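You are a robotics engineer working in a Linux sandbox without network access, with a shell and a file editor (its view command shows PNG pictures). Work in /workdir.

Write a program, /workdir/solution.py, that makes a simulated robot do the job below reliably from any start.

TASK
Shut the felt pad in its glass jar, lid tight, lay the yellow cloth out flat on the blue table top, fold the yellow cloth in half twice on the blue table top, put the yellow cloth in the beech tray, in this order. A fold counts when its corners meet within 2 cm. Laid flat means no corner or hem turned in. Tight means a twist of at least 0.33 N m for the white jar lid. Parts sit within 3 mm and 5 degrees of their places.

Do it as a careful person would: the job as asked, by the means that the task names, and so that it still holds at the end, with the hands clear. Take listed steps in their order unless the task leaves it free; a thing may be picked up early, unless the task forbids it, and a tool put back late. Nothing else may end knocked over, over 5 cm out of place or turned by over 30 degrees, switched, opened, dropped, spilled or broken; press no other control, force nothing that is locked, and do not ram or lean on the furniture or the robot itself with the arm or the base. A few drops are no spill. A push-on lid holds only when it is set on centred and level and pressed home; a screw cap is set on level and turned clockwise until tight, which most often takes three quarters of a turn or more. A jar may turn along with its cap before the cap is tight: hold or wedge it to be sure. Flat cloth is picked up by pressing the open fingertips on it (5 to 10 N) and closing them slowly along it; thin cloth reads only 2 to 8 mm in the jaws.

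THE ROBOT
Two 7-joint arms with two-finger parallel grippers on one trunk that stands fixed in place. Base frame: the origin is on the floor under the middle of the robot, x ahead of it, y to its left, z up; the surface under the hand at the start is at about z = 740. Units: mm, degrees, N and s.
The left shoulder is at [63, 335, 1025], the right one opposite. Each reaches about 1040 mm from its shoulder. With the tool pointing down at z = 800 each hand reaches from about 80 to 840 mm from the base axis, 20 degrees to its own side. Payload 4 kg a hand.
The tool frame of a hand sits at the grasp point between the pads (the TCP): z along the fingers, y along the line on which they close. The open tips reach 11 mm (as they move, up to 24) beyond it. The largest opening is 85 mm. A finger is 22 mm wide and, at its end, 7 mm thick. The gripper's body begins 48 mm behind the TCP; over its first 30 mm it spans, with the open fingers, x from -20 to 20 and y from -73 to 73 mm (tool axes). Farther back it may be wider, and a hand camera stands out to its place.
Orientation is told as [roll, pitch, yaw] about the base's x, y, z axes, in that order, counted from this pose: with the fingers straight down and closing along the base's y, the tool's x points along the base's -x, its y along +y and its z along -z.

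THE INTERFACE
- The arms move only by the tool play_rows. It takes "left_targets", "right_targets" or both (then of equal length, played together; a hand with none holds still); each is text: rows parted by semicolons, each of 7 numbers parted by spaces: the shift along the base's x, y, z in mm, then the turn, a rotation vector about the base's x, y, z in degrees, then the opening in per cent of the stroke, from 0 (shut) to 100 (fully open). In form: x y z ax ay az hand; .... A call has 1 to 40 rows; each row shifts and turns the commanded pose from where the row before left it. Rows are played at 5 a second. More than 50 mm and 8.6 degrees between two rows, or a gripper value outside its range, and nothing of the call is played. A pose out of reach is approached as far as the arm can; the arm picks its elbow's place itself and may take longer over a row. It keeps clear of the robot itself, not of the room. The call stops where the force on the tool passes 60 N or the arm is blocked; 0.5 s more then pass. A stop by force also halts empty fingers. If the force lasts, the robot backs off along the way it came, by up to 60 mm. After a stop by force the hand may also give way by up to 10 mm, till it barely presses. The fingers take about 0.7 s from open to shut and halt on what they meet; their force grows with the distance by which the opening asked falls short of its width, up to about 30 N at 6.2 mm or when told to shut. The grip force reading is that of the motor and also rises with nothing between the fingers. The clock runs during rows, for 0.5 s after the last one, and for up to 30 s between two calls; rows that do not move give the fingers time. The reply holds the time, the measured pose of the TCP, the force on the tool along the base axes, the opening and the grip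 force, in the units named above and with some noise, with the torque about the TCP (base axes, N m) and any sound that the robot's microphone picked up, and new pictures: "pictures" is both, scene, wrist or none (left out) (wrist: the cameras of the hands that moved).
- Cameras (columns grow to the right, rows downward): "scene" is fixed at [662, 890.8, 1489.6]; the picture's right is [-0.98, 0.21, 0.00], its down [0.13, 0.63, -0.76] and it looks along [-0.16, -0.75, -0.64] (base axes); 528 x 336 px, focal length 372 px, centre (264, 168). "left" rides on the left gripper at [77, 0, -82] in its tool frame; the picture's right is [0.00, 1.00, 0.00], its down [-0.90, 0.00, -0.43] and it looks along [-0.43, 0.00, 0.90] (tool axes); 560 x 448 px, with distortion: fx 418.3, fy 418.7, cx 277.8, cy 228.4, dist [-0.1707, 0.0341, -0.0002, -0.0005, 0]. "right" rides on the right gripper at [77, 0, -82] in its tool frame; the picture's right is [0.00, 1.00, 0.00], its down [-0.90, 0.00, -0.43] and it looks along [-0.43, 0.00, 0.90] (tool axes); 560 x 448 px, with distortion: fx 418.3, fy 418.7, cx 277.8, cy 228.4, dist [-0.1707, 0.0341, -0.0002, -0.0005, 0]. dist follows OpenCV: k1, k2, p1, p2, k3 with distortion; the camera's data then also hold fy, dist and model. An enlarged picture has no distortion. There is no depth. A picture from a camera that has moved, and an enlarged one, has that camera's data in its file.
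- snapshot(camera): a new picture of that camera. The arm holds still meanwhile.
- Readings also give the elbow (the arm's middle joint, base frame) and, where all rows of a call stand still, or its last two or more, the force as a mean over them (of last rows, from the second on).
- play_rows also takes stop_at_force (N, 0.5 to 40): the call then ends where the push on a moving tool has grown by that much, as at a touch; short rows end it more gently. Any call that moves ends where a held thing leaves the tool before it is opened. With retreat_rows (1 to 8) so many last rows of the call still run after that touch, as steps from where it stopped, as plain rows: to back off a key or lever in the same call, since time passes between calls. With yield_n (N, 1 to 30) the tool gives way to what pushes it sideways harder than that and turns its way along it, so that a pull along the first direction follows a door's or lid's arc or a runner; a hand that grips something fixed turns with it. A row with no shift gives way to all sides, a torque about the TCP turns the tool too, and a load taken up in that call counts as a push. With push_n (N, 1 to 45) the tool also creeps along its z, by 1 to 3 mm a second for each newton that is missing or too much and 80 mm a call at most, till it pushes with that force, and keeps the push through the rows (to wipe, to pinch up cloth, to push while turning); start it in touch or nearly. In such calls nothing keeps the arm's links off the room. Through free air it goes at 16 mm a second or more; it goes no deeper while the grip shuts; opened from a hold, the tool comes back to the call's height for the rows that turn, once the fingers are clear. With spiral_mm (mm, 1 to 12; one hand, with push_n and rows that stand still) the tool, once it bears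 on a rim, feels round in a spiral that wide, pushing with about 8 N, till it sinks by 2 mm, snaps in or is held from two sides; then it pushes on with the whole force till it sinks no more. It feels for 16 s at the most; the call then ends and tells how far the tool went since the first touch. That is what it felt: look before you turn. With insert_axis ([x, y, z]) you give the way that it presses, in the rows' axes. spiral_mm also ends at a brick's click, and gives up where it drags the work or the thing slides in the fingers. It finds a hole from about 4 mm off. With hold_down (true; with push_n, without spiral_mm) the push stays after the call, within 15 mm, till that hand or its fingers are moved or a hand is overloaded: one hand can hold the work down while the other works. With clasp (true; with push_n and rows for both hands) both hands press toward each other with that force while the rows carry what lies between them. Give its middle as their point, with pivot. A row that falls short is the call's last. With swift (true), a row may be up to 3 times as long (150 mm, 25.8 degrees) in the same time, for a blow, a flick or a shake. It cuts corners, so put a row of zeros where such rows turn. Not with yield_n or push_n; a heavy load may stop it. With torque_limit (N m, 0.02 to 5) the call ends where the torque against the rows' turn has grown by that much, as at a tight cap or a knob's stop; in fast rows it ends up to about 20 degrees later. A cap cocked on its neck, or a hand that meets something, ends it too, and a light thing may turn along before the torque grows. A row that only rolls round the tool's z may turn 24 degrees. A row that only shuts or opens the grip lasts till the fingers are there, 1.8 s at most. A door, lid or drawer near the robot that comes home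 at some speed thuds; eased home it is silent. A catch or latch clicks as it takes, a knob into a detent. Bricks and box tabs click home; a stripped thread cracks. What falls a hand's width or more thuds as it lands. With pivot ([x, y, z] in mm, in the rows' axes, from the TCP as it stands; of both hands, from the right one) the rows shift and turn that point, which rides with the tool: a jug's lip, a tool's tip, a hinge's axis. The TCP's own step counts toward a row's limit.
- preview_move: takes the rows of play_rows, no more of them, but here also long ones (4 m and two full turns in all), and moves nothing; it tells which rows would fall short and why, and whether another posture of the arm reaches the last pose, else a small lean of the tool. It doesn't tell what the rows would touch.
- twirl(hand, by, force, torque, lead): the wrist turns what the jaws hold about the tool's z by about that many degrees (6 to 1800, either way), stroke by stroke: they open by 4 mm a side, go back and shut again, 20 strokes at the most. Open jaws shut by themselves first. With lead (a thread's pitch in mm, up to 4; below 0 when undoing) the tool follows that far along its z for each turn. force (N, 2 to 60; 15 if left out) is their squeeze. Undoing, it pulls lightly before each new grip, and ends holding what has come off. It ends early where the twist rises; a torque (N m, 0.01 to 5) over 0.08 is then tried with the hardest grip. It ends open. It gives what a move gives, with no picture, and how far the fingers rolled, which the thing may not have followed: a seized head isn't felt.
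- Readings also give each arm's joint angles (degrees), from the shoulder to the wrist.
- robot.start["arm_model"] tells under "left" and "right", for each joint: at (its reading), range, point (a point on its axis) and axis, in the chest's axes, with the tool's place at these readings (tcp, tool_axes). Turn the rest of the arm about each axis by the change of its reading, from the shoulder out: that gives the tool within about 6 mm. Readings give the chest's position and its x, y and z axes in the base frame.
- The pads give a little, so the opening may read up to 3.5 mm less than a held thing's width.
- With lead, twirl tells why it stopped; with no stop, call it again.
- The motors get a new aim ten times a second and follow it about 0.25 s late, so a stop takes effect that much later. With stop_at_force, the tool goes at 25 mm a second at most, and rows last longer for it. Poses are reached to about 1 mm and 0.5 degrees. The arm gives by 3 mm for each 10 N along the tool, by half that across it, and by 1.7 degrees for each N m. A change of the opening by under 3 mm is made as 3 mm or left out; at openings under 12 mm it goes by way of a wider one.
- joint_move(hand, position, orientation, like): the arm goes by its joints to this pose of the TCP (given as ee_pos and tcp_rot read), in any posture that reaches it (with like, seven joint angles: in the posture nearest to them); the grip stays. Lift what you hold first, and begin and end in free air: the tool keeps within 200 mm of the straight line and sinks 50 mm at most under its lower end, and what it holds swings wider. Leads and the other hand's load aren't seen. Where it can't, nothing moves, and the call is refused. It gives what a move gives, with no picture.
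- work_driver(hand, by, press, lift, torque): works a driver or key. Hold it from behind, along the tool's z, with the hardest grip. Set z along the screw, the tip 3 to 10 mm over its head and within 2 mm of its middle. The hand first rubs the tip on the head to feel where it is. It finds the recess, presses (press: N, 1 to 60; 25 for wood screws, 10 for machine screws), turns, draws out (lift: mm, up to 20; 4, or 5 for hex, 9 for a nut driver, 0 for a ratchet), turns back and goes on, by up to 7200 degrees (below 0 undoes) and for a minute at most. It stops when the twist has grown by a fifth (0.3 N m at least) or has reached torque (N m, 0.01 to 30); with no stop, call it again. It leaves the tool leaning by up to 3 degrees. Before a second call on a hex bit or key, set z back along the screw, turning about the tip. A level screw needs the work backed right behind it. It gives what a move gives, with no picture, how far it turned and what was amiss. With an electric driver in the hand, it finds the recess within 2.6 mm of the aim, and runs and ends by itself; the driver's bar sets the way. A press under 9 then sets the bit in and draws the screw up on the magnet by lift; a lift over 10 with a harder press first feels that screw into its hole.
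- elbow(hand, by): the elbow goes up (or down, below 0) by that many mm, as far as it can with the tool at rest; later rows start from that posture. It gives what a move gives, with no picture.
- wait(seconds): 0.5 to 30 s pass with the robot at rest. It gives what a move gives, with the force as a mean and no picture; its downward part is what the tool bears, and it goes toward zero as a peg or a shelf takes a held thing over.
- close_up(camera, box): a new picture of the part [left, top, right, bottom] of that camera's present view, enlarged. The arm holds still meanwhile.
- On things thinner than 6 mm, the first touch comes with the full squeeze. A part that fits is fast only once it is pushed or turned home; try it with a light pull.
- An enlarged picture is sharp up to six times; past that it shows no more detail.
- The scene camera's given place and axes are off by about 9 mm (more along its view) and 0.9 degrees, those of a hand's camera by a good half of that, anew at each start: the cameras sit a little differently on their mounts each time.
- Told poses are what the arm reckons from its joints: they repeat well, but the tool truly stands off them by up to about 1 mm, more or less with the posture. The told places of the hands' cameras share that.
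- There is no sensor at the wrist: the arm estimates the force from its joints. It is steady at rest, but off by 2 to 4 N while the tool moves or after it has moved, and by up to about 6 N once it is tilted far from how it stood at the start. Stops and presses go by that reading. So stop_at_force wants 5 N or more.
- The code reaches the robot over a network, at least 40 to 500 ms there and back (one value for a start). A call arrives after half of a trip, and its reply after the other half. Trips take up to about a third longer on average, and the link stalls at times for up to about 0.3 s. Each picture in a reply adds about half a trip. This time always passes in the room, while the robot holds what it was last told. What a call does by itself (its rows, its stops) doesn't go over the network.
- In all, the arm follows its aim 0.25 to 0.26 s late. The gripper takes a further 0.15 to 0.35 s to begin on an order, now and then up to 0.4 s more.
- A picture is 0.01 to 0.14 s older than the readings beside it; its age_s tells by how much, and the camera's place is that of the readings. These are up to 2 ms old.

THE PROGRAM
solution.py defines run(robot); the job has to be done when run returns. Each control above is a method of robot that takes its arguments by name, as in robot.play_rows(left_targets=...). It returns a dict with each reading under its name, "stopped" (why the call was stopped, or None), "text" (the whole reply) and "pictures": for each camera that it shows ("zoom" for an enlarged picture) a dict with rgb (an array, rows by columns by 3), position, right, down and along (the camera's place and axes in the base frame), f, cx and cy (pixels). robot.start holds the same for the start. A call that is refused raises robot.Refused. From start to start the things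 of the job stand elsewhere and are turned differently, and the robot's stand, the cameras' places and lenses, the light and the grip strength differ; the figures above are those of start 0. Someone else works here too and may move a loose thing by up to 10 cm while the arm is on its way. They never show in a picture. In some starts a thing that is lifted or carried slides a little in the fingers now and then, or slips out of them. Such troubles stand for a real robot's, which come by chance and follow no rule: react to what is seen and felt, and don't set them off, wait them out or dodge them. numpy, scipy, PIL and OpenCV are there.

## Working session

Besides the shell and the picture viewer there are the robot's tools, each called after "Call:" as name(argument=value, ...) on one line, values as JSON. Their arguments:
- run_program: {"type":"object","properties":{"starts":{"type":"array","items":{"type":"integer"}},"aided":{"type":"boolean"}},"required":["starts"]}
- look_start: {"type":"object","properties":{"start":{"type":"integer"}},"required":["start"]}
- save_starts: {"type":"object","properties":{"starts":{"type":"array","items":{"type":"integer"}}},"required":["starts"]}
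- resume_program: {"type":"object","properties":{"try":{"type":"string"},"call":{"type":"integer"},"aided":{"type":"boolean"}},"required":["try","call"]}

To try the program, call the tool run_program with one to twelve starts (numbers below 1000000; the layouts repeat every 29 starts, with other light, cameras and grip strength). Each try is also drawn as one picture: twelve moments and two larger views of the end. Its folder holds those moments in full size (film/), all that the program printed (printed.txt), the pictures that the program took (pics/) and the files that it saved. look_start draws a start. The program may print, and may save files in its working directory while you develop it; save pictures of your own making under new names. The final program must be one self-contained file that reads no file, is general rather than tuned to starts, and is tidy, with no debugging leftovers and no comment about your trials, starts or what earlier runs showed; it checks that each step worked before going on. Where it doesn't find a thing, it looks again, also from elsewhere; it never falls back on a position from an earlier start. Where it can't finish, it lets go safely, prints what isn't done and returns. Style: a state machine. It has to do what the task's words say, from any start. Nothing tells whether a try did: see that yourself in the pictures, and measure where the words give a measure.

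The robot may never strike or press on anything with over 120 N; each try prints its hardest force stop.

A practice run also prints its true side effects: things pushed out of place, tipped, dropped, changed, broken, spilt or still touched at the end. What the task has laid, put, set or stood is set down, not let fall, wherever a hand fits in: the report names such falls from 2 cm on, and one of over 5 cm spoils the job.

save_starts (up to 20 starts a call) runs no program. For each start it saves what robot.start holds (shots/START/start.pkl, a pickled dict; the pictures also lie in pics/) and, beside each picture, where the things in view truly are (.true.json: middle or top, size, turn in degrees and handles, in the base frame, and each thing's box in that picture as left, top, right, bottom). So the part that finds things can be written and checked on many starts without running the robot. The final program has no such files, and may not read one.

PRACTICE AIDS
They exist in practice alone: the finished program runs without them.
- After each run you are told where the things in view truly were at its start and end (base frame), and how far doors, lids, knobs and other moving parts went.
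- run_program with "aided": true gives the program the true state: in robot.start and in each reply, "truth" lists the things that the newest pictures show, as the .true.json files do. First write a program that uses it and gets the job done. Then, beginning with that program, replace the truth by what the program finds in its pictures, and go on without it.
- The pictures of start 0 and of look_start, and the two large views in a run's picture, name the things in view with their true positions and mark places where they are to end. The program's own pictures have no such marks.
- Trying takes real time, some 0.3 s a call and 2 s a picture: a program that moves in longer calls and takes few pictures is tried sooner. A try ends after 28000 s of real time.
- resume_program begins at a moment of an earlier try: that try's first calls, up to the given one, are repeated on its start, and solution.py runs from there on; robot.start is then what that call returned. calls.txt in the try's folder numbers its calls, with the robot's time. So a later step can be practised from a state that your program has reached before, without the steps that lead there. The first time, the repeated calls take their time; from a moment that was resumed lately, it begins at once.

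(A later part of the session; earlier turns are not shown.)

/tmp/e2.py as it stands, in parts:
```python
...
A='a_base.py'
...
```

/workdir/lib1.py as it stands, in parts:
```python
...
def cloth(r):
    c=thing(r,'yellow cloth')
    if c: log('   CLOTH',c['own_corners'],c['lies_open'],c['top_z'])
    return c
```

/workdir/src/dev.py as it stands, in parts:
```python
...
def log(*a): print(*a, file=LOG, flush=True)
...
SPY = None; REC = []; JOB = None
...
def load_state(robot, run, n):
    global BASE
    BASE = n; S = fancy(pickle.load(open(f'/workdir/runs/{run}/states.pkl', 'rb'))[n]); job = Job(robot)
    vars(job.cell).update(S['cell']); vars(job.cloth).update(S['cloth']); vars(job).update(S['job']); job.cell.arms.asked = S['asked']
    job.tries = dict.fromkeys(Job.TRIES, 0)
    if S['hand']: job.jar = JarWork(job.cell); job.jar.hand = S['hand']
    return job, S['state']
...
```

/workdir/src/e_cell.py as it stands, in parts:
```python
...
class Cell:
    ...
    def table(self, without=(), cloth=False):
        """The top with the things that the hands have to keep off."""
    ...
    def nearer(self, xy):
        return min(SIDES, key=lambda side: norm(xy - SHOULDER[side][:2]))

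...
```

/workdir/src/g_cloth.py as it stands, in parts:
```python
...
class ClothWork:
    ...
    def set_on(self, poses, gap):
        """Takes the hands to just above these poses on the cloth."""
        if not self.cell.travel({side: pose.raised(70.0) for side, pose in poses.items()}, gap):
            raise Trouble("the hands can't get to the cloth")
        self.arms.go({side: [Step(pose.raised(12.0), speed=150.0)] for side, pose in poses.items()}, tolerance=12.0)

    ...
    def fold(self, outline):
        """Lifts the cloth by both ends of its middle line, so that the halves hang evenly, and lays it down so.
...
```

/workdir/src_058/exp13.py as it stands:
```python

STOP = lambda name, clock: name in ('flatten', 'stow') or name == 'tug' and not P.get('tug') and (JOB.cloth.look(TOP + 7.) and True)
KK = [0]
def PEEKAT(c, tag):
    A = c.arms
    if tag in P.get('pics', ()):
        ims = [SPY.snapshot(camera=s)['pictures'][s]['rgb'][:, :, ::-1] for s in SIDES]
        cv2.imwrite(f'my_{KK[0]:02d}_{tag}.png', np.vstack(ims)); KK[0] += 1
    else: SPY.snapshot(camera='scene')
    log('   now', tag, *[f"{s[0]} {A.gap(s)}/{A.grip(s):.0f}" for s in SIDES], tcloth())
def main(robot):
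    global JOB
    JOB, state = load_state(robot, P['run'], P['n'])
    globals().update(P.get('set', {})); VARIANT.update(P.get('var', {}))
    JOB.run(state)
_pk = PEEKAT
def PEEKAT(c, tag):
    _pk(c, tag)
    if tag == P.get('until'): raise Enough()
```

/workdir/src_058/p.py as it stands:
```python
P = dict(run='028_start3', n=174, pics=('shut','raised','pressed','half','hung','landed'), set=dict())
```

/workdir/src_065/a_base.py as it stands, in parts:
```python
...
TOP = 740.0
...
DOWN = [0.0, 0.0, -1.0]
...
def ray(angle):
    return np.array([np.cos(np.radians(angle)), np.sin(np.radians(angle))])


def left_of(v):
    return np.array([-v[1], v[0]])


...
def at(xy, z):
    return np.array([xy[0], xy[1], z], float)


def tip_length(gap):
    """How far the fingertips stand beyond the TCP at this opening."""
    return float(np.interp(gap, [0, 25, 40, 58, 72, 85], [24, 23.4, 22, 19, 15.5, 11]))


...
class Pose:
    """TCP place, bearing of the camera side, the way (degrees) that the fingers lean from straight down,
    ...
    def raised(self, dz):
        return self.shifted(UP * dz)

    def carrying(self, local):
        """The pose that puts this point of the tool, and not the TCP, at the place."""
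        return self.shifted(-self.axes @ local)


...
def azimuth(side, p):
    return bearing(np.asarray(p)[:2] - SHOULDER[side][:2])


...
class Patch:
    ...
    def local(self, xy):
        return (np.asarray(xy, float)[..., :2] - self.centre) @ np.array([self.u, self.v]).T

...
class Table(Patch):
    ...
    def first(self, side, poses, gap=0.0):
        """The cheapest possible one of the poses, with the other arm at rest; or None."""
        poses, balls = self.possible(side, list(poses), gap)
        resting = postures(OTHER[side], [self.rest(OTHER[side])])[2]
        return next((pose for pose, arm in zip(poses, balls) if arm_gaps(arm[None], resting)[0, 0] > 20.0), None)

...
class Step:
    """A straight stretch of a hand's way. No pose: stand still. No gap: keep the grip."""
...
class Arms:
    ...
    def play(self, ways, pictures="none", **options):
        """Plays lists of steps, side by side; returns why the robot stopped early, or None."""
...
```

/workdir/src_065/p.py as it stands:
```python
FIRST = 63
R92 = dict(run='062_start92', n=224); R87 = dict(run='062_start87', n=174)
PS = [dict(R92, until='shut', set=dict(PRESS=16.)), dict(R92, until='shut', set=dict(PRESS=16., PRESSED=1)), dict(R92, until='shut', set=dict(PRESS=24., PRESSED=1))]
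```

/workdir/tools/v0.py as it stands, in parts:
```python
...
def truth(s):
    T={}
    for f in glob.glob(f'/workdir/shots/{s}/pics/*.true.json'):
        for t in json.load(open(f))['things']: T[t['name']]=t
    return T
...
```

View /workdir/out/m.png

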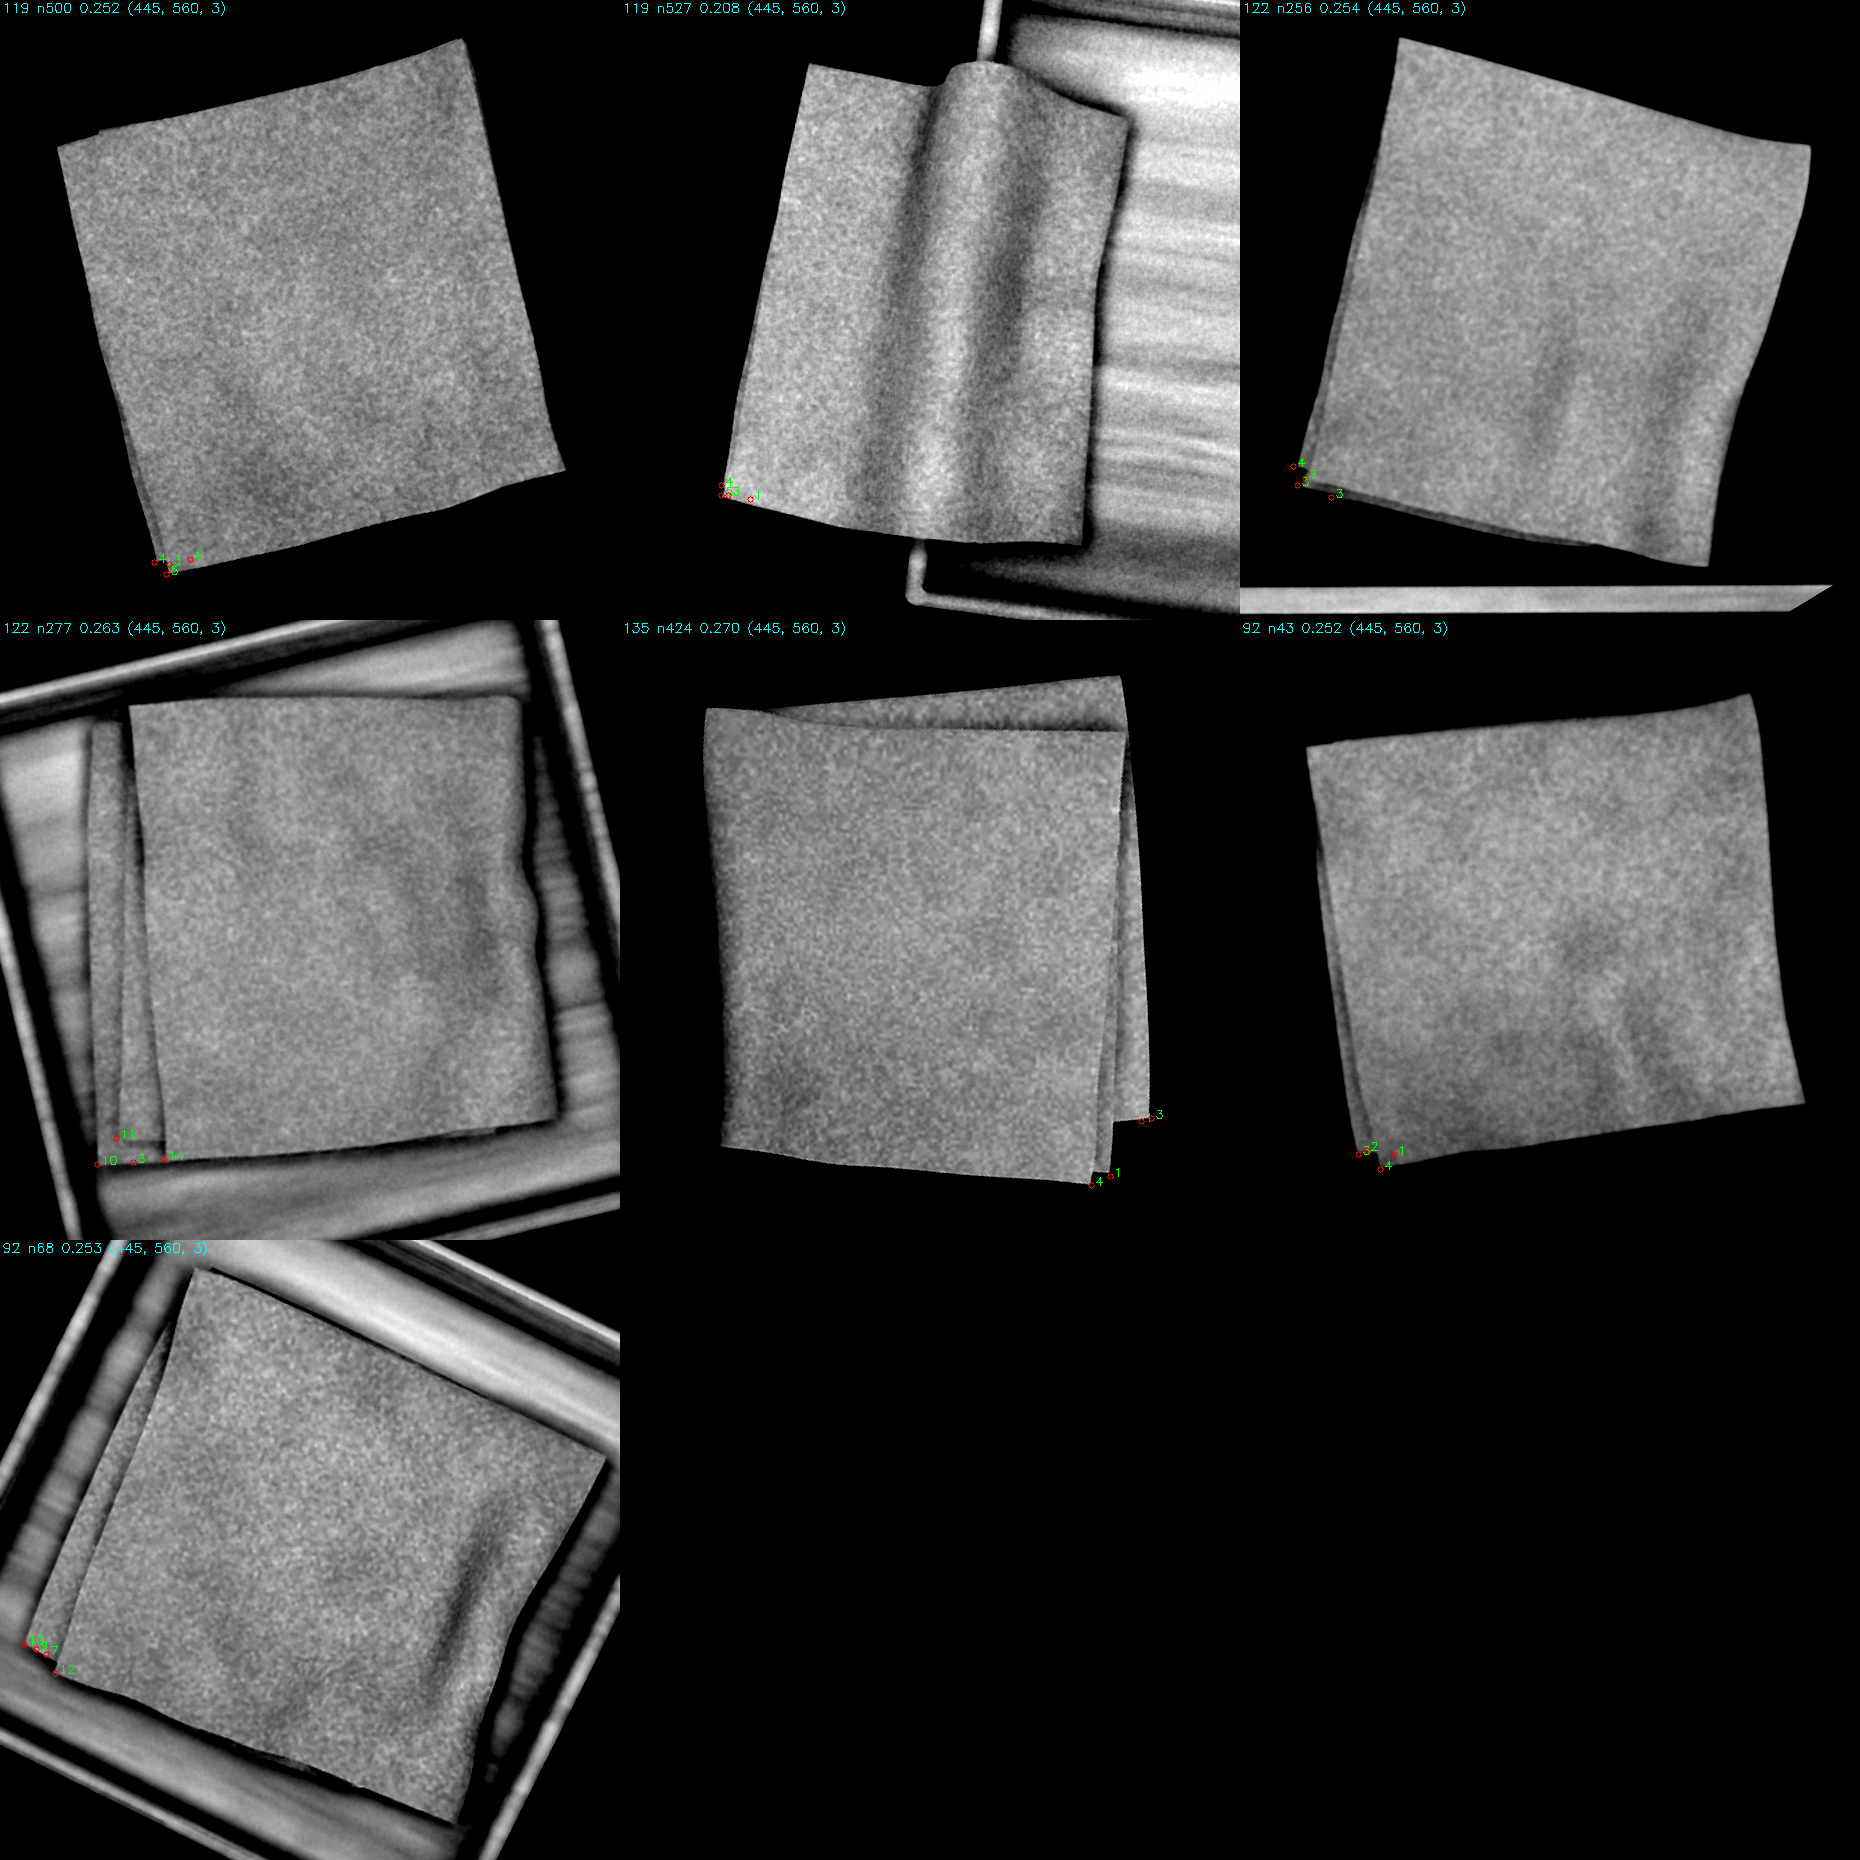

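```bash
cd /workdir && cat src/exp13.py src/p.py; grep -n "STATE" runs/062_start92/log.txt | tail -6; grep -n "STATE" runs/068_start135/log.txt | sed -n 12,30p; grep -n "STATE" runs/068_start122/log.txt | sed -n 10,24p; grep -B3 -A25 "STATE stow" runs/068_start119/log.txt | cut -c1-260 | head -60; head -3 runs/067_start92/calls.txt
```

```text
STOP = lambda name, clock: name == 'flatten' or name == 'stow' and not P.get('tow') and (JOB.cloth.look(TOP + 7.) and True)
KK = [0]
def PEEKAT(c, tag):
    A = c.arms
    if tag in P.get('skip', ('wide', 'grazed', 'glide')): return
    if tag in P.get('pics', ()):
        ims = [SPY.snapshot(camera=s)['pictures'][s]['rgb'][:, :, ::-1] for s in SIDES]
        cv2.imwrite(f'my_{KK[0]:02d}_{tag}.png', np.vstack(ims)); KK[0] += 1
    else: SPY.snapshot(camera='scene')
    log('   now', tag, *[f"{s[0]} {A.gap(s)}/{A.grip(s):.0f}" for s in SIDES], tcloth())
    if tag == P.get('until') and all(A.asked[s] < 1 for s in SIDES): raise Enough()
def main(robot):
    global JOB, P
    P = PS[int(os.path.basename(os.getcwd())[:3]) - FIRST]
    log('PRINT', P)
    JOB, state = load_state(robot, P['run'], P['n'])
    globals().update(P.get('set', {}))
    JOB.run(state)
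FIRST = 66
R92 = dict(run='062_start92', n=224); R87 = dict(run='062_start87', n=174)
PS = [dict(R92, tow=True, set=dict(PRESS=15., TOWPRESS=15.)), dict(R92, tow=True, set=dict(PRESS=15., PRESSED=1, TOWPRESS=15., TOWPRESSED=1))]
160:STATE flatten n=147 t=384.4 real=523
186:STATE flatten n=172 t=443.3 real=628
212:STATE flatten n=205 t=496.9 real=688
230:STATE second_fold n=224 t=539.1 real=772
273:STATE stow n=262 t=607.9 real=1027
297:STATE check n=285 t=654.4 real=1117
106:STATE park n=97 t=275.2 real=298
116:STATE flatten n=105 t=297.1 real=327
141:STATE flatten n=131 t=357.8 real=516
166:STATE flatten n=158 t=407.7 real=650
191:STATE flatten n=183 t=468.7 real=796
210:STATE flatten n=206 t=511.6 real=854
269:STATE flatten n=266 t=600.6 real=1145
282:STATE flatten n=280 t=625.4 real=1187
323:STATE flatten n=321 t=698.0 real=1356
350:STATE flatten n=348 t=756.5 real=1474
363:STATE flatten n=362 t=782.8 real=1501
382:STATE second_fold n=382 t=836.4 real=1623
423:STATE stow n=418 t=900.4 real=1794
429:STATE unfold n=424 t=909.0 real=1804
451:STATE flatten n=444 t=949.4 real=1896
479:STATE flatten n=472 t=1012.9 real=2056
514:STATE flatten n=508 t=1073.8 real=2205
538:STATE flatten n=532 t=1129.9 real=2324
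564:STATE flatten n=558 t=1187.1 real=2454
93:STATE park n=82 t=260.0 real=295
104:STATE flatten n=90 t=279.9 real=319
131:STATE flatten n=117 t=346.9 real=524
150:STATE flatten n=137 t=397.6 real=628
170:STATE flatten n=158 t=450.1 real=790
195:STATE flatten n=182 t=511.0 real=899
207:STATE flatten n=195 t=535.9 real=921
224:STATE second_fold n=213 t=588.9 real=1047
266:STATE stow n=250 t=660.1 real=1289
290:STATE check n=273 t=704.6 real=1373
295:STATE unfold n=277 t=708.5 real=1378
318:STATE flatten n=298 t=751.8 real=1498
343:STATE flatten n=324 t=813.2 real=1657
363:STATE flatten n=346 t=866.8 real=1794
383:STATE flatten n=367 t=913.1 real=1884
[493] Nones snapshot PEEKAT<lay_down {'camera': 'scene'}
   now landed l 3.3/26 r 5.2/17 open 0.23 top 789.0 q [[617, 0, 746], [624, -9, 741], [622, 0, 743], [623, 6, 744]] sides [12, 9, 6, 8] diag 5,15
[494] 1189.2s 12r slip_off<lay_down  |l [803.4 -89.4 859.2] h22 l[ 31 -13] F[-0.5  0.7  2.4] Mz-0.34 gap 24.4/0 |r [ 652.2 -151.3  850.5] h22 l[19 47] F[-0.5  2.3 -1.7] Mz-0.23 gap 24.1/0
STATE stow n=494 t=1189.2 real=2083
[496] 1194.1s 20r travel<look {'pictures': 'wrist'} |l [ 415.1  499.5 1059.7] h25 l[0 0] F[0.5 1.1 0.3] Mz-0.06 gap 85.1/0 |r [ 621.9 -433.3 1188. ] h-10 l[25 -4] F[-0.8  0.3  1.2] Mz-0.12 gap 85.1/0
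[498] 1197.6s 12r travel<look {'pictures': 'wrist'} |r [ 627.5 -110.8 1245.4] h22 l[26 10] F[-1.8  0.2 -0.6] Mz-0.26 gap 85.1/0
[499] Nones close_up enlarged<look_at_cloth {'camera': 'right', 'box': [176, 89, 363, 277]}
  LOOK share 0.252 whole True flat False sides [187. 178. 188. 175.] miss 9 TRUE open 0.26 top 759.0 q [[618, 4, 745], [624, -6, 741], [622, 3, 743], [623, 9, 744]] sides [12, 9, 6, 7] diag 4,15
[500] Nones close_up _look<stow {'camera': 'right', 'box': [176, 89, 363, 277]}
  STOW 4 (['right'], 12, 'turn', -27)
[502] 1203.4s 13r retire<rehearse  |r [ 417.4 -500.6 1060.7] h-25 l[0 0] F[ 1.2  1.6 -1.4] Mz-0.15 gap 85.1/0
[505] 1207.9s 17r travel<set_on  |r [ 756.4 -131.8  832.5] h13 l[6 7] F[-0.8  1.8  1. ] Mz-0.14 gap 50.3/0
[506] 1209.0s 2r set_on<pinch  |r [ 758.  -132.9  774.1] h13 l[7 8] F[-0.2  1.   2.9] Mz-0.15 gap 50.3/0
[507] 1212.0s 9r press<gather {'push_n': 17.9} |r [ 759.8 -136.7  761.8] h13 l[7 7] F[-4.2 -3.7 16.8] Mz-0.16 gap 53.3/4
[508] 1214.3s 8r gather<pinch {'push_n': 18.9} |r [ 761.  -130.   765.4] h13 l[ 5 19] F[ -0.7 -10.5  19.4] Mz-0.02 gap 15.2/2
[509] Nones snapshot PEEKAT<gather {'camera': 'scene'}
   now half l 85.1/0 r 15.2/2 open 0.25 top 759.0 q [[619, 0, 745], [624, -9, 741], [622, -1, 743], [623, 5, 744]] sides [11, 8, 6, 6] diag 3,14
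[510] 1217.1s 4r clamp<pinch {'push_n': 18.9} |r [ 761.  -129.   766.4] h13 l[ 5 19] F[ 0.  -8.6 18.3] Mz-0.18 gap 4.8/25
[511] Nones snapshot PEEKAT<clamp {'camera': 'scene'}
   now shut l 85.1/0 r 4.8/25 open 0.25 top 759.0 q [[618, 1, 745], [623, -9, 741], [621, 0, 743], [622, 6, 744]] sides [11, 9, 6, 6] diag 3,15
[512] 1222.1s 24r follow<tow  |r [ 747.1 -383.4  838.7] h-1 l[0 1] F[-1.9  1.7 -1.6] Mz-0.07 gap 4.8/26
      ! stops so far: 1, the hardest at 60 N | stopped in row 20 (right hand): the force on the tool passed its limit at 60 N (the readings are from after the stop); the commanded pose is now the measured one
PRINT stow: stopped in row 20 (right hand): the force on the tool passed its limit at 60 N (the readings are from after the stop); the commanded pose is now the measured one
[513] 1225.8s 4r let_go<make_safe {'stop_at_force': 7.0} |r [ 747.7 -384.2  775.6] h-1 l[0 1] F[-1.1  1.6  0.7] Mz-0.12 gap 4.8/26
      ! stops so far: 1, the hardest at 60 N | stopped in row 4 (right hand): the force on the tool changed by as much as was asked; the commanded pose now lies on the row's line, as far along as the tool got
[514] 1228.9s 5r let_go<make_safe  |l [ 415.1  499.5 1059.7] h25 l[0 0] F[-1.5  0.2  1. ] Mz0.0 gap 85.1/0 |r [ 747.1 -384.2  774.8] h-1 l[0 1] F[-1.4  1.5 -0.1] Mz-0.25 gap 49.6/0
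      ! stops so far: 1, the hardest at 60 N
[515] 1231.6s 6r let_go<make_safe  |r [ 746.5 -384.8  928.8] h-1 l[0 1] F[-0.7 -1.3 -0.7] Mz-0.04 gap 49.6/0
      ! stops so far: 1, the hardest at 60 N
STATE stow n=515 t=1231.6 real=2166
[517] 1235.4s 11r travel<look {'pictures': 'wrist'} |r [ 621.8 -434.6 1187.8] h-10 l[25 -4] F[-0.9 -0.6 -0.5] Mz-0.05 gap 85.1/0
      ! stops so far: 1, the hardest at 60 N
[519] 1237.7s 6r travel<look {'pictures': 'wrist'} |r [ 579.9 -378.6 1248.1] h-5 l[25 -2] F[-1.2  0.3 -1. ] Mz-0.25 gap 85.1/0
      ! stops so far: 1, the hardest at 60 N
[521] 1240.5s 9r travel<look {'pictures': 'wrist'} |r [ 585.2 -175.1 1247. ] h17 l[24  8] F[-0.9  1.1  0.8] Mz-0.12 gap 85.1/0
      ! stops so far: 1, the hardest at 60 N
[523] 1244.1s 13r travel<look {'pictures': 'wrist'} |l [ 585.4  172.8 1246.6] h-17 l[24 -7] F[-0.7  0.4  0.4] Mz-0.06 gap 85.1/0 |r [ 416.5 -499.7 1059.7] h-25 l[0 0] F[-2.   2.6 -0.1] Mz-0.19 gap 85.1/0
      ! stops so far: 1, the hardest at 60 N
[525] 1248.2s 13r travel<look {'pictures': 'wrist'} |l [ 415.6  499.9 1060.7] h25 l[0 0] F[-1.4 -0.5  0.8] Mz-0.11 gap 85.1/0 |r [ 630.  -328.9 1244.7] h1 l[28  0] F[-1.6  0.2 -0.5] Mz-0.19 gap 85.1/0
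      ! stops so far: 1, the hardest at 60 N
[526] Nones close_up enlarged<look_at_cloth {'camera': 'right', 'box': [192, 90, 358, 280]}
  LOOK share 0.208 whole True flat False sides [188. 151. 190. 138.] miss 110 TRUE open 0.21 top 788.0 q [[666, -237, 745], [664, -249, 741], [666, -240, 743], [670, -237, 744]] sides [12, 9, 5, 4] diag 3,13
[527] Nones close_up _look<stow {'camera': 'right', 'box': [191, 91, 358, 280]}
STATE unfold n=527 t=1248.2 real=2180
[529] 1252.3s 10r retire<rehearse  |r [ 416.1 -499.9 1060.1] h-25 l[0 0] F[ 1.   1.3 -0.9] Mz-0.2 gap 85.1/0
      ! stops so far: 1, the hardest at 60 N
  PLAN fold False span 0->0.0 cost 47 turn 12 way -180 edge [ 27 -50] r[144  21] cl63 tilt0
[532] 1256.9s 17r travel<set_on  |r [ 706.7 -275.5  830.9] h63 l[0 0] F[-1.8  2.1 -3. ] Mz-0.17 gap 50.3/0
      ! stops so far: 1, the hardest at 60 N
[533] 1258.0s 2r set_on<pinch  |r [ 706.9 -275.3  773.4] h63 l[0 0] F[-0.8  1.6 -0.1] Mz-0.24 gap 50.3/0
      ! stops so far: 1, the hardest at 60 N
[534] 1260.5s 9r press<gather {'push_n': 8.0} |r [ 707.2 -275.5  764.9] h63 l[0 0] F[-3.   0.1  8.3] Mz-0.05 gap 51.1/2
      ! stops so far: 1, the hardest at 60 N
[535] 1262.8s 8r gather<pinch {'push_n': 9.0} |r [ 723.6 -281.8  768.2] h64 l[0 0] F[-5.4  3.5  9.2] Mz-0.28 gap 12.6/3
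      ! stops so far: 1, the hardest at 60 N
1 8.4 s joint_move
2 16.3 s joint_move
3 16.4 s snapshot
```

```bash
cd /workdir && cat > src/exp18.py <<'E'

STOP = lambda name, clock: False
def truthq():
    return np.array(SPY.truth['yellow cloth']['own_corners'], float)
def show(tag, cam='scene'):
    SPY.snapshot(camera=cam); q = truthq(); T = JOB.cell.top
    L = np.column_stack([T.local(q), q[:, 2] - TOP]).round().astype(int)
    log('PRINT', f'{tag:34s}', *[str(p.tolist()) for p in L], 'max', round(cdist(q, q).max()), 'top', SPY.truth['yellow cloth']['top_z'], 'open', SPY.truth['yellow cloth']['lies_open'])
    return q
def rub(xy, shift, force=5.0, gap=0.0, speed=30.0, level=TOP + 4.0, turn=0.0, side=None, keep=False):
    c = JOB.cloth; cell = c.cell; A = c.arms; side = side or cell.nearer(xy)
    offers = [Pose(at(xy, level), azimuth(side, xy) + s, ray(azimuth(side, xy)) * t, abs(s) / 10 + t).carrying([0, 0, tip_length(gap)]) for s in (0, 45, -45, 90, -90) for t in (0, 8, 16, 24)]
    pose = cell.table().first(side, offers, gap)
    c.set_on({side: pose}, gap)
    free = A.force(side)[2]
    A.play({side: [Step(rows=9)]}, push_n=force + max(0, free), insert_axis=DOWN)
    p0 = A.pose(side); f0 = A.force(side)
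    A.play({side: [Step(replace(p0, p=p0.p + at(shift, 0), heading=p0.heading + turn), speed=speed), Step(rows=2)]}, **(dict(push_n=force + max(0, free), insert_axis=DOWN) if keep else {}))
    log(f'   rub z {p0.p[2] - 24 - TOP:.1f} free {free} F {f0} -> {A.force(side)}')
    A.play({side: [Step(A.pose(side).raised(70.0), speed=150.0)]})
def look(tag, level=TOP + 4.0):
    o = JOB.cloth.look(level); return o, show(tag)
def main(robot):
    global JOB, P
    P = PS[int(os.path.basename(os.getcwd())[:3]) - FIRST]
    JOB, state = load_state(robot, P['run'], P['n'])
    P['do']()
def top_corner(q): return q[np.argmax(q[:, 2])]
def quarter_tests(moves, level=TOP + 8):
    for name, where, mv, force in moves:
        o, q = look('look', level - 3)
        cr = JOB.cloth.folded.crease; lat = left_of(cr) * JOB.cloth.folded.sides[0]
        xy = q[:, :2].mean(0) + cr * where[0] - lat * where[1]
        shift = cr * mv[0] - lat * mv[1]
        rub(xy, shift, force, level=level); show(f'{name} {JOB.cell.top.local(JOB.cell.top.centre + shift).round()} {force}N')
def e1():
    c = JOB.cloth; o, q = look('strip')
    c.fold(o)
    quarter_tests([('corner out', (28, 28), (-12, 0), 4), ('corner in', (28, 28), (12, 0), 4), ('corner lat out', (28, 28), (0, -12), 4), ('corner lat in', (28, 28), (0, 12), 4),
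                   ('crease1 side out', (28, 170), (-12, 0), 4), ('crease1 side in', (28, 170), (12, 0), 4), ('crease1 lat in', (28, 170), (0, 12), 4), ('crease1 lat out', (28, 170), (0, -12), 4),
                   ('corner out hard', (28, 28), (-12, 0), 10), ('middle in', (90, 90), (20, 0), 4), ('crease2 drag', (165, 90), (60, 0), 5)])
    look('end')
def e2():
    c = JOB.cloth; o, q = look('strip'); cr = c.folded.crease; lat = left_of(cr); mid = o.middle
    for name, where, mv in [('corner out', (-70, 150), (-14, 0)), ('corner in', (-70, 150), (14, 0)), ('corner lat out', (-70, 150), (0, 12)), ('corner lat in', (-70, 150), (0, -12)),
                            ('middle out', (-65, 0), (-14, 0)), ('middle in', (0, 0), (14, 0)), ('middle in', (40, 0), (14, 0)), ('middle out', (40, 0), (-14, 0)), ('crease drag', (82, 0), (70, 0)), ('crease lat', (82, 150), (0, 50))]:
        shift = cr * mv[0] + lat * mv[1]
        rub(c.cell.outline.middle + cr * where[0] + lat * where[1], shift, 4.0); show(f'{name} {c.cell.top.local(c.cell.top.centre + shift).round()}')
        if 'crease' in name or name == 'corner lat in' or name == 'middle in': look('look')
E
cat > src/p.py <<'E'
FIRST = 69
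R = dict(run='068_start122', n=213)
PS = [dict(R, do=e1), dict(R, do=e2)]
E
tools/b.sh dev.py exp18.py p.py; sed -n 211,215p runs/068_start122/calls.txt
```

```text
2342 solution.py
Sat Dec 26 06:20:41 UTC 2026
211 584.3 s play_rows
212 585.7 s play_rows
213 588.9 s play_rows
214 589.2 s preview_move
215 594.0 s play_rows
```

Call:
resume_program(try="068_start122", call=213, aided=true)

```text
start 122: the program ran to its end; ended at 868 s after 167 calls; force stops 0; side effects: none; picture: runs/069_start122/film.png
truly, at the start (base frame, mm): glass jar middle [513.0, 202.0, 770.0], turned -173.0 degrees; felt pad middle [548.0, 94.0, 752.0], turned -114.0 degrees; white jar lid middle [616.0, 200.0, 747.0], turned -53.0 degrees; yellow cloth middle [709.0, -32.0, 762.0], its own corners [[690.0, -24.0, 741.0], [634.0, -136.0, 741.0], [815.0, -51.0, 742.0], [799.0, 54.0, 741.0]], 26% lying open; blue table top top [650.0, -140.0, 740.0], turned 90.0 degrees; cloth tray top [630.0, -442.0, 746.0], turned -77.0 degrees; beech tray middle [630.0, -442.0, 757.0], turned -77.0 degrees
truly, at the end (base frame, mm): glass jar middle [458.0, 333.0, 770.0], turned 85.0 degrees; white jar lid middle [458.0, 333.0, 796.0], turned -64.0 degrees; yellow cloth middle [533.0, -84.0, 743.0], its own corners [[478.0, 26.0, 744.0], [480.0, 27.0, 745.0], [479.0, 25.0, 747.0], [476.0, 19.0, 742.0]], 27% lying open; blue table top top [650.0, -140.0, 740.0], turned 90.0 degrees; cloth tray top [630.0, -442.0, 746.0], turned -77.0 degrees; short maple divider middle [365.0, 542.0, 769.0], turned -90.0 degrees; short maple divider middle [365.0, 572.0, 769.0], turned -90.0 degrees; short maple divider middle [365.0, 602.0, 769.0], turned -90.0 degrees; short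 maple divider middle [365.0, 632.0, 769.0], turned -90.0 degrees; short maple divider middle [365.0, 662.0, 769.0], turned -90.0 degrees; slotted holder middle [365.0, 632.0, 750.0], turned -90.0 degrees; red wedge middle [519.0, 635.0, 752.0], turned -90.0 degrees; short maple divider middle [365.0, 692.0, 769.0], turned -90.0 degrees; short maple divider middle [365.0, 722.0, 769.0], turned -90.0 degrees
```

Call:
resume_program(try="068_start122", call=213, aided=true)

```text
start 122: the program ran to its end; ended at 736 s after 100 calls; force stops 0; side effects: none; picture: runs/070_start122/film.png
truly, at the start (base frame, mm): glass jar middle [513.0, 202.0, 770.0], turned -173.0 degrees; felt pad middle [548.0, 94.0, 752.0], turned -114.0 degrees; white jar lid middle [616.0, 200.0, 747.0], turned -53.0 degrees; yellow cloth middle [709.0, -32.0, 762.0], its own corners [[690.0, -24.0, 741.0], [634.0, -136.0, 741.0], [815.0, -51.0, 742.0], [799.0, 54.0, 741.0]], 26% lying open; blue table top top [650.0, -140.0, 740.0], turned 90.0 degrees; cloth tray top [630.0, -442.0, 746.0], turned -77.0 degrees; beech tray middle [630.0, -442.0, 757.0], turned -77.0 degrees
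truly, at the end (base frame, mm): glass jar middle [458.0, 333.0, 770.0], turned 85.0 degrees; white jar lid middle [458.0, 333.0, 796.0], turned -64.0 degrees; yellow cloth middle [636.0, 42.0, 742.0], its own corners [[562.0, -143.0, 741.0], [540.0, 213.0, 741.0], [538.0, 216.0, 743.0], [558.0, -132.0, 741.0]], 52% lying open; blue table top top [650.0, -140.0, 740.0], turned 90.0 degrees; cloth tray top [630.0, -442.0, 746.0], turned -77.0 degrees; short maple divider middle [365.0, 542.0, 769.0], turned -90.0 degrees; short maple divider middle [365.0, 572.0, 769.0], turned -90.0 degrees; short maple divider middle [365.0, 602.0, 769.0], turned -90.0 degrees; short maple divider middle [365.0, 632.0, 769.0], turned -90.0 degrees; short maple divider middle [365.0, 662.0, 769.0], turned -90.0 degrees; slotted holder middle [365.0, 632.0, 750.0], turned -90.0 degrees; red wedge middle [519.0, 635.0, 752.0], turned -90.0 degrees; short maple divider middle [365.0, 692.0, 769.0], turned -90.0 degrees; short maple divider middle [365.0, 722.0, 769.0], turned -90.0 degrees
```

```bash
cd /workdir; for r in 069 070; do grep -h "^PRINT\|  rub\|Error\|Trouble\|^END" runs/${r}_*/log.txt | cut -c1-200; done
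```

```text
PRINT strip                              [52, -159, 1] [-306, -161, 1] [-308, -163, 4] [41, -162, 1] max 360 top 750.0 open 0.5
PRINT look                               [-213, -198, 4] [-214, -197, 5] [-212, -198, 7] [-206, -199, 2] max 9 top 760.0 open 0.26
   rub z 5.7 free -0.3 F [-1.2  0.8  2.4] -> [-0.9 -0.1  1.8]
PRINT corner out [-12.  -0.] 4N          [-225, -197, 4] [-226, -196, 5] [-224, -198, 7] [-218, -199, 2] max 9 top 759.0 open 0.26
PRINT look                               [-225, -197, 4] [-226, -196, 5] [-224, -198, 7] [-218, -199, 2] max 9 top 759.0 open 0.26
   rub z 5.2 free 0.2 F [-1.   1.5  3.3] -> [-1.   3.3  4.2]
PRINT corner in [12.  0.] 4N             [-215, -198, 4] [-215, -197, 5] [-213, -199, 7] [-207, -199, 2] max 9 top 759.0 open 0.26
PRINT look                               [-215, -198, 4] [-215, -197, 5] [-213, -199, 7] [-207, -199, 2] max 9 top 759.0 open 0.26
   rub z 5.3 free 0.8 F [-0.5  0.7  2.8] -> [2.1 1.2 3.3]
PRINT corner lat out [ -0. -12.] 4N      [-214, -210, 4] [-215, -209, 5] [-212, -212, 7] [-207, -212, 2] max 9 top 760.0 open 0.26
PRINT look                               [-214, -210, 4] [-215, -209, 5] [-212, -212, 7] [-207, -212, 2] max 9 top 760.0 open 0.26
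   rub z 5.0 free 1.2 F [-1.7  2.3  5.9] -> [-2.9  1.5  6.1]
PRINT corner lat in [ 0. 12.] 4N         [-215, -199, 4] [-216, -198, 6] [-213, -200, 8] [-208, -200, 2] max 9 top 760.0 open 0.26
PRINT look                               [-215, -199, 4] [-216, -198, 6] [-213, -200, 8] [-208, -200, 2] max 9 top 760.0 open 0.26
   rub z 7.6 free -0.1 F [-0.8  1.4  1.2] -> [ 0.1 -0.1  0.6]
PRINT crease1 side out [-12.  -0.] 4N    [-215, -199, 4] [-216, -198, 6] [-213, -200, 8] [-208, -200, 2] max 9 top 755.0 open 0.26
PRINT look                               [-215, -199, 4] [-216, -198, 6] [-213, -200, 8] [-208, -200, 2] max 9 top 755.0 open 0.26
   rub z 6.9 free 0.4 F [-1.1  1.1  0.3] -> [-0.8  2.3 -0.6]
PRINT crease1 side in [12.  0.] 4N       [-215, -199, 4] [-216, -198, 6] [-214, -200, 8] [-208, -200, 2] max 9 top 755.0 open 0.26
PRINT look                               [-215, -199, 4] [-216, -198, 6] [-214, -200, 8] [-208, -200, 2] max 9 top 755.0 open 0.26
   rub z 2.6 free 0.6 F [-0.8  1.8  3.8] -> [-3.   0.8  2.8]
PRINT crease1 lat in [ 0. 12.] 4N        [-220, -190, 4] [-221, -188, 5] [-219, -189, 7] [-213, -191, 2] max 9 top 756.0 open 0.26
PRINT look                               [-220, -190, 4] [-221, -188, 5] [-219, -189, 7] [-213, -191, 2] max 9 top 756.0 open 0.26
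   rub z 2.6 free 0.1 F [-1.2  0.9  0. ] -> [-1.1 -0.4 -0.1]
PRINT crease1 lat out [ -0. -12.] 4N     [-220, -190, 4] [-221, -188, 5] [-219, -189, 7] [-213, -191, 2] max 9 top 755.0 open 0.26
PRINT look                               [-220, -190, 4] [-221, -188, 5] [-219, -189, 7] [-213, -191, 2] max 9 top 755.0 open 0.26
   rub z 4.4 free 0.1 F [-3.9  2.1 10.4] -> [-1.2 -1.5  7.4]
PRINT corner out hard [-12.  -0.] 10N    [-231, -190, 4] [-232, -188, 5] [-230, -189, 6] [-223, -191, 2] max 10 top 755.0 open 0.26
PRINT look                               [-231, -190, 4] [-232, -188, 5] [-230, -189, 6] [-223, -191, 2] max 10 top 755.0 open 0.26
   rub z 4.4 free 0.0 F [-1.1  2.3  0.3] -> [-1.3  1.1  1.7]
PRINT middle in [20. -0.] 4N             [-217, -183, 4] [-218, -182, 5] [-216, -183, 7] [-210, -186, 2] max 9 top 754.0 open 0.26
PRINT look                               [-217, -183, 4] [-218, -182, 5] [-216, -183, 7] [-210, -186, 2] max 9 top 754.0 open 0.26
   rub z 3.3 free 0.4 F [-0.4 -0.5  3.5] -> [1.2 2.5 5.3]
PRINT crease2 drag [60.  0.] 5N          [-163, -178, 4] [-164, -176, 5] [-162, -177, 7] [-156, -180, 2] max 9 top 754.0 open 0.27
PRINT end                                [-163, -178, 4] [-164, -176, 5] [-162, -177, 7] [-156, -180, 2] max 9 top 754.0 open 0.27
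END 865.8 real 405
PRINT strip                              [52, -159, 1] [-306, -161, 1] [-308, -163, 4] [41, -162, 1] max 360 top 750.0 open 0.5
   rub z 3.0 free 0.4 F [-1.9  0.1  4.3] -> [0.9 1.4 3. ]
PRINT corner out [  0. -14.]             [52, -158, 1] [-305, -175, 1] [-307, -177, 3] [41, -162, 1] max 359 top 750.0 open 0.51
   rub z 2.8 free 0.3 F [-1.3  1.7  3.4] -> [-2.9  0.7  4.6]
PRINT corner in [-0. 14.]                [52, -159, 1] [-307, -163, 1] [-309, -165, 3] [41, -162, 1] max 361 top 750.0 open 0.51
   rub z 3.1 free -0.1 F [-1.5  1.7  3.9] -> [-1.3  0.4  3.3]
PRINT corner lat out [-12.  -0.]         [42, -164, 1] [-316, -162, 1] [-319, -164, 3] [31, -167, 1] max 361 top 749.0 open 0.5
   rub z 2.9 free -0.8 F [-2.6  1.2  4.3] -> [-0.6  2.1  3.2]
PRINT corner lat in [12.  0.]            [42, -164, 1] [-312, -162, 1] [-315, -164, 3] [31, -167, 1] max 357 top 750.0 open 0.5
PRINT look                               [42, -164, 1] [-312, -162, 1] [-315, -164, 3] [31, -167, 1] max 357 top 750.0 open 0.5
   rub z 2.7 free 0.0 F [0.  0.4 2.7] -> [ 0.8 -0.3  2.8]
PRINT middle out [  0. -14.]             [43, -173, 1] [-314, -170, 1] [-317, -172, 3] [32, -177, 1] max 360 top 750.0 open 0.5
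   rub z 2.1 free 0.0 F [ 0.3 -0.5  3.9] -> [-1.6 -0.7  3.5]
PRINT middle in [-0. 14.]                [39, -169, 1] [-311, -167, 1] [-314, -169, 3] [27, -171, 1] max 353 top 751.0 open 0.51
PRINT look                               [39, -169, 1] [-311, -167, 1] [-314, -169, 3] [27, -171, 1] max 353 top 751.0 open 0.51
   rub z 1.8 free 0.8 F [-0.8  0.2  6.2] -> [-1.5  0.   7.1]
PRINT middle in [-0. 14.]                [38, -156, 1] [-310, -156, 1] [-313, -157, 3] [27, -158, 1] max 351 top 752.0 open 0.5
PRINT look                               [38, -156, 1] [-310, -156, 1] [-313, -157, 3] [27, -158, 1] max 351 top 752.0 open 0.5
   rub z 2.4 free 0.2 F [1.  0.5 1.1] -> [0.7 0.9 0.8]
PRINT middle out [  0. -14.]             [43, -155, 1] [-315, -155, 1] [-318, -157, 3] [32, -158, 1] max 361 top 750.0 open 0.5
   rub z 1.7 free 0.4 F [-0.4  1.   4.1] -> [-1.5  0.4  5. ]
PRINT crease drag [-0. 70.]              [36, -122, 1] [-312, -117, 1] [-315, -119, 3] [25, -125, 1] max 351 top 752.0 open 0.5
PRINT look                               [36, -122, 1] [-312, -117, 1] [-315, -119, 3] [25, -125, 1] max 351 top 752.0 open 0.5
   rub z 2.9 free -0.4 F [-1.8  1.4  4.4] -> [ 0.3 -0.7  3.9]
PRINT crease lat [-50.   0.]             [6, -93, 1] [-350, -117, 1] [-353, -119, 3] [-5, -97, 1] max 360 top 749.0 open 0.52
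PRINT look                               [6, -93, 1] [-350, -117, 1] [-353, -119, 3] [-5, -97, 1] max 360 top 749.0 open 0.52
END 733.9 real 191
```

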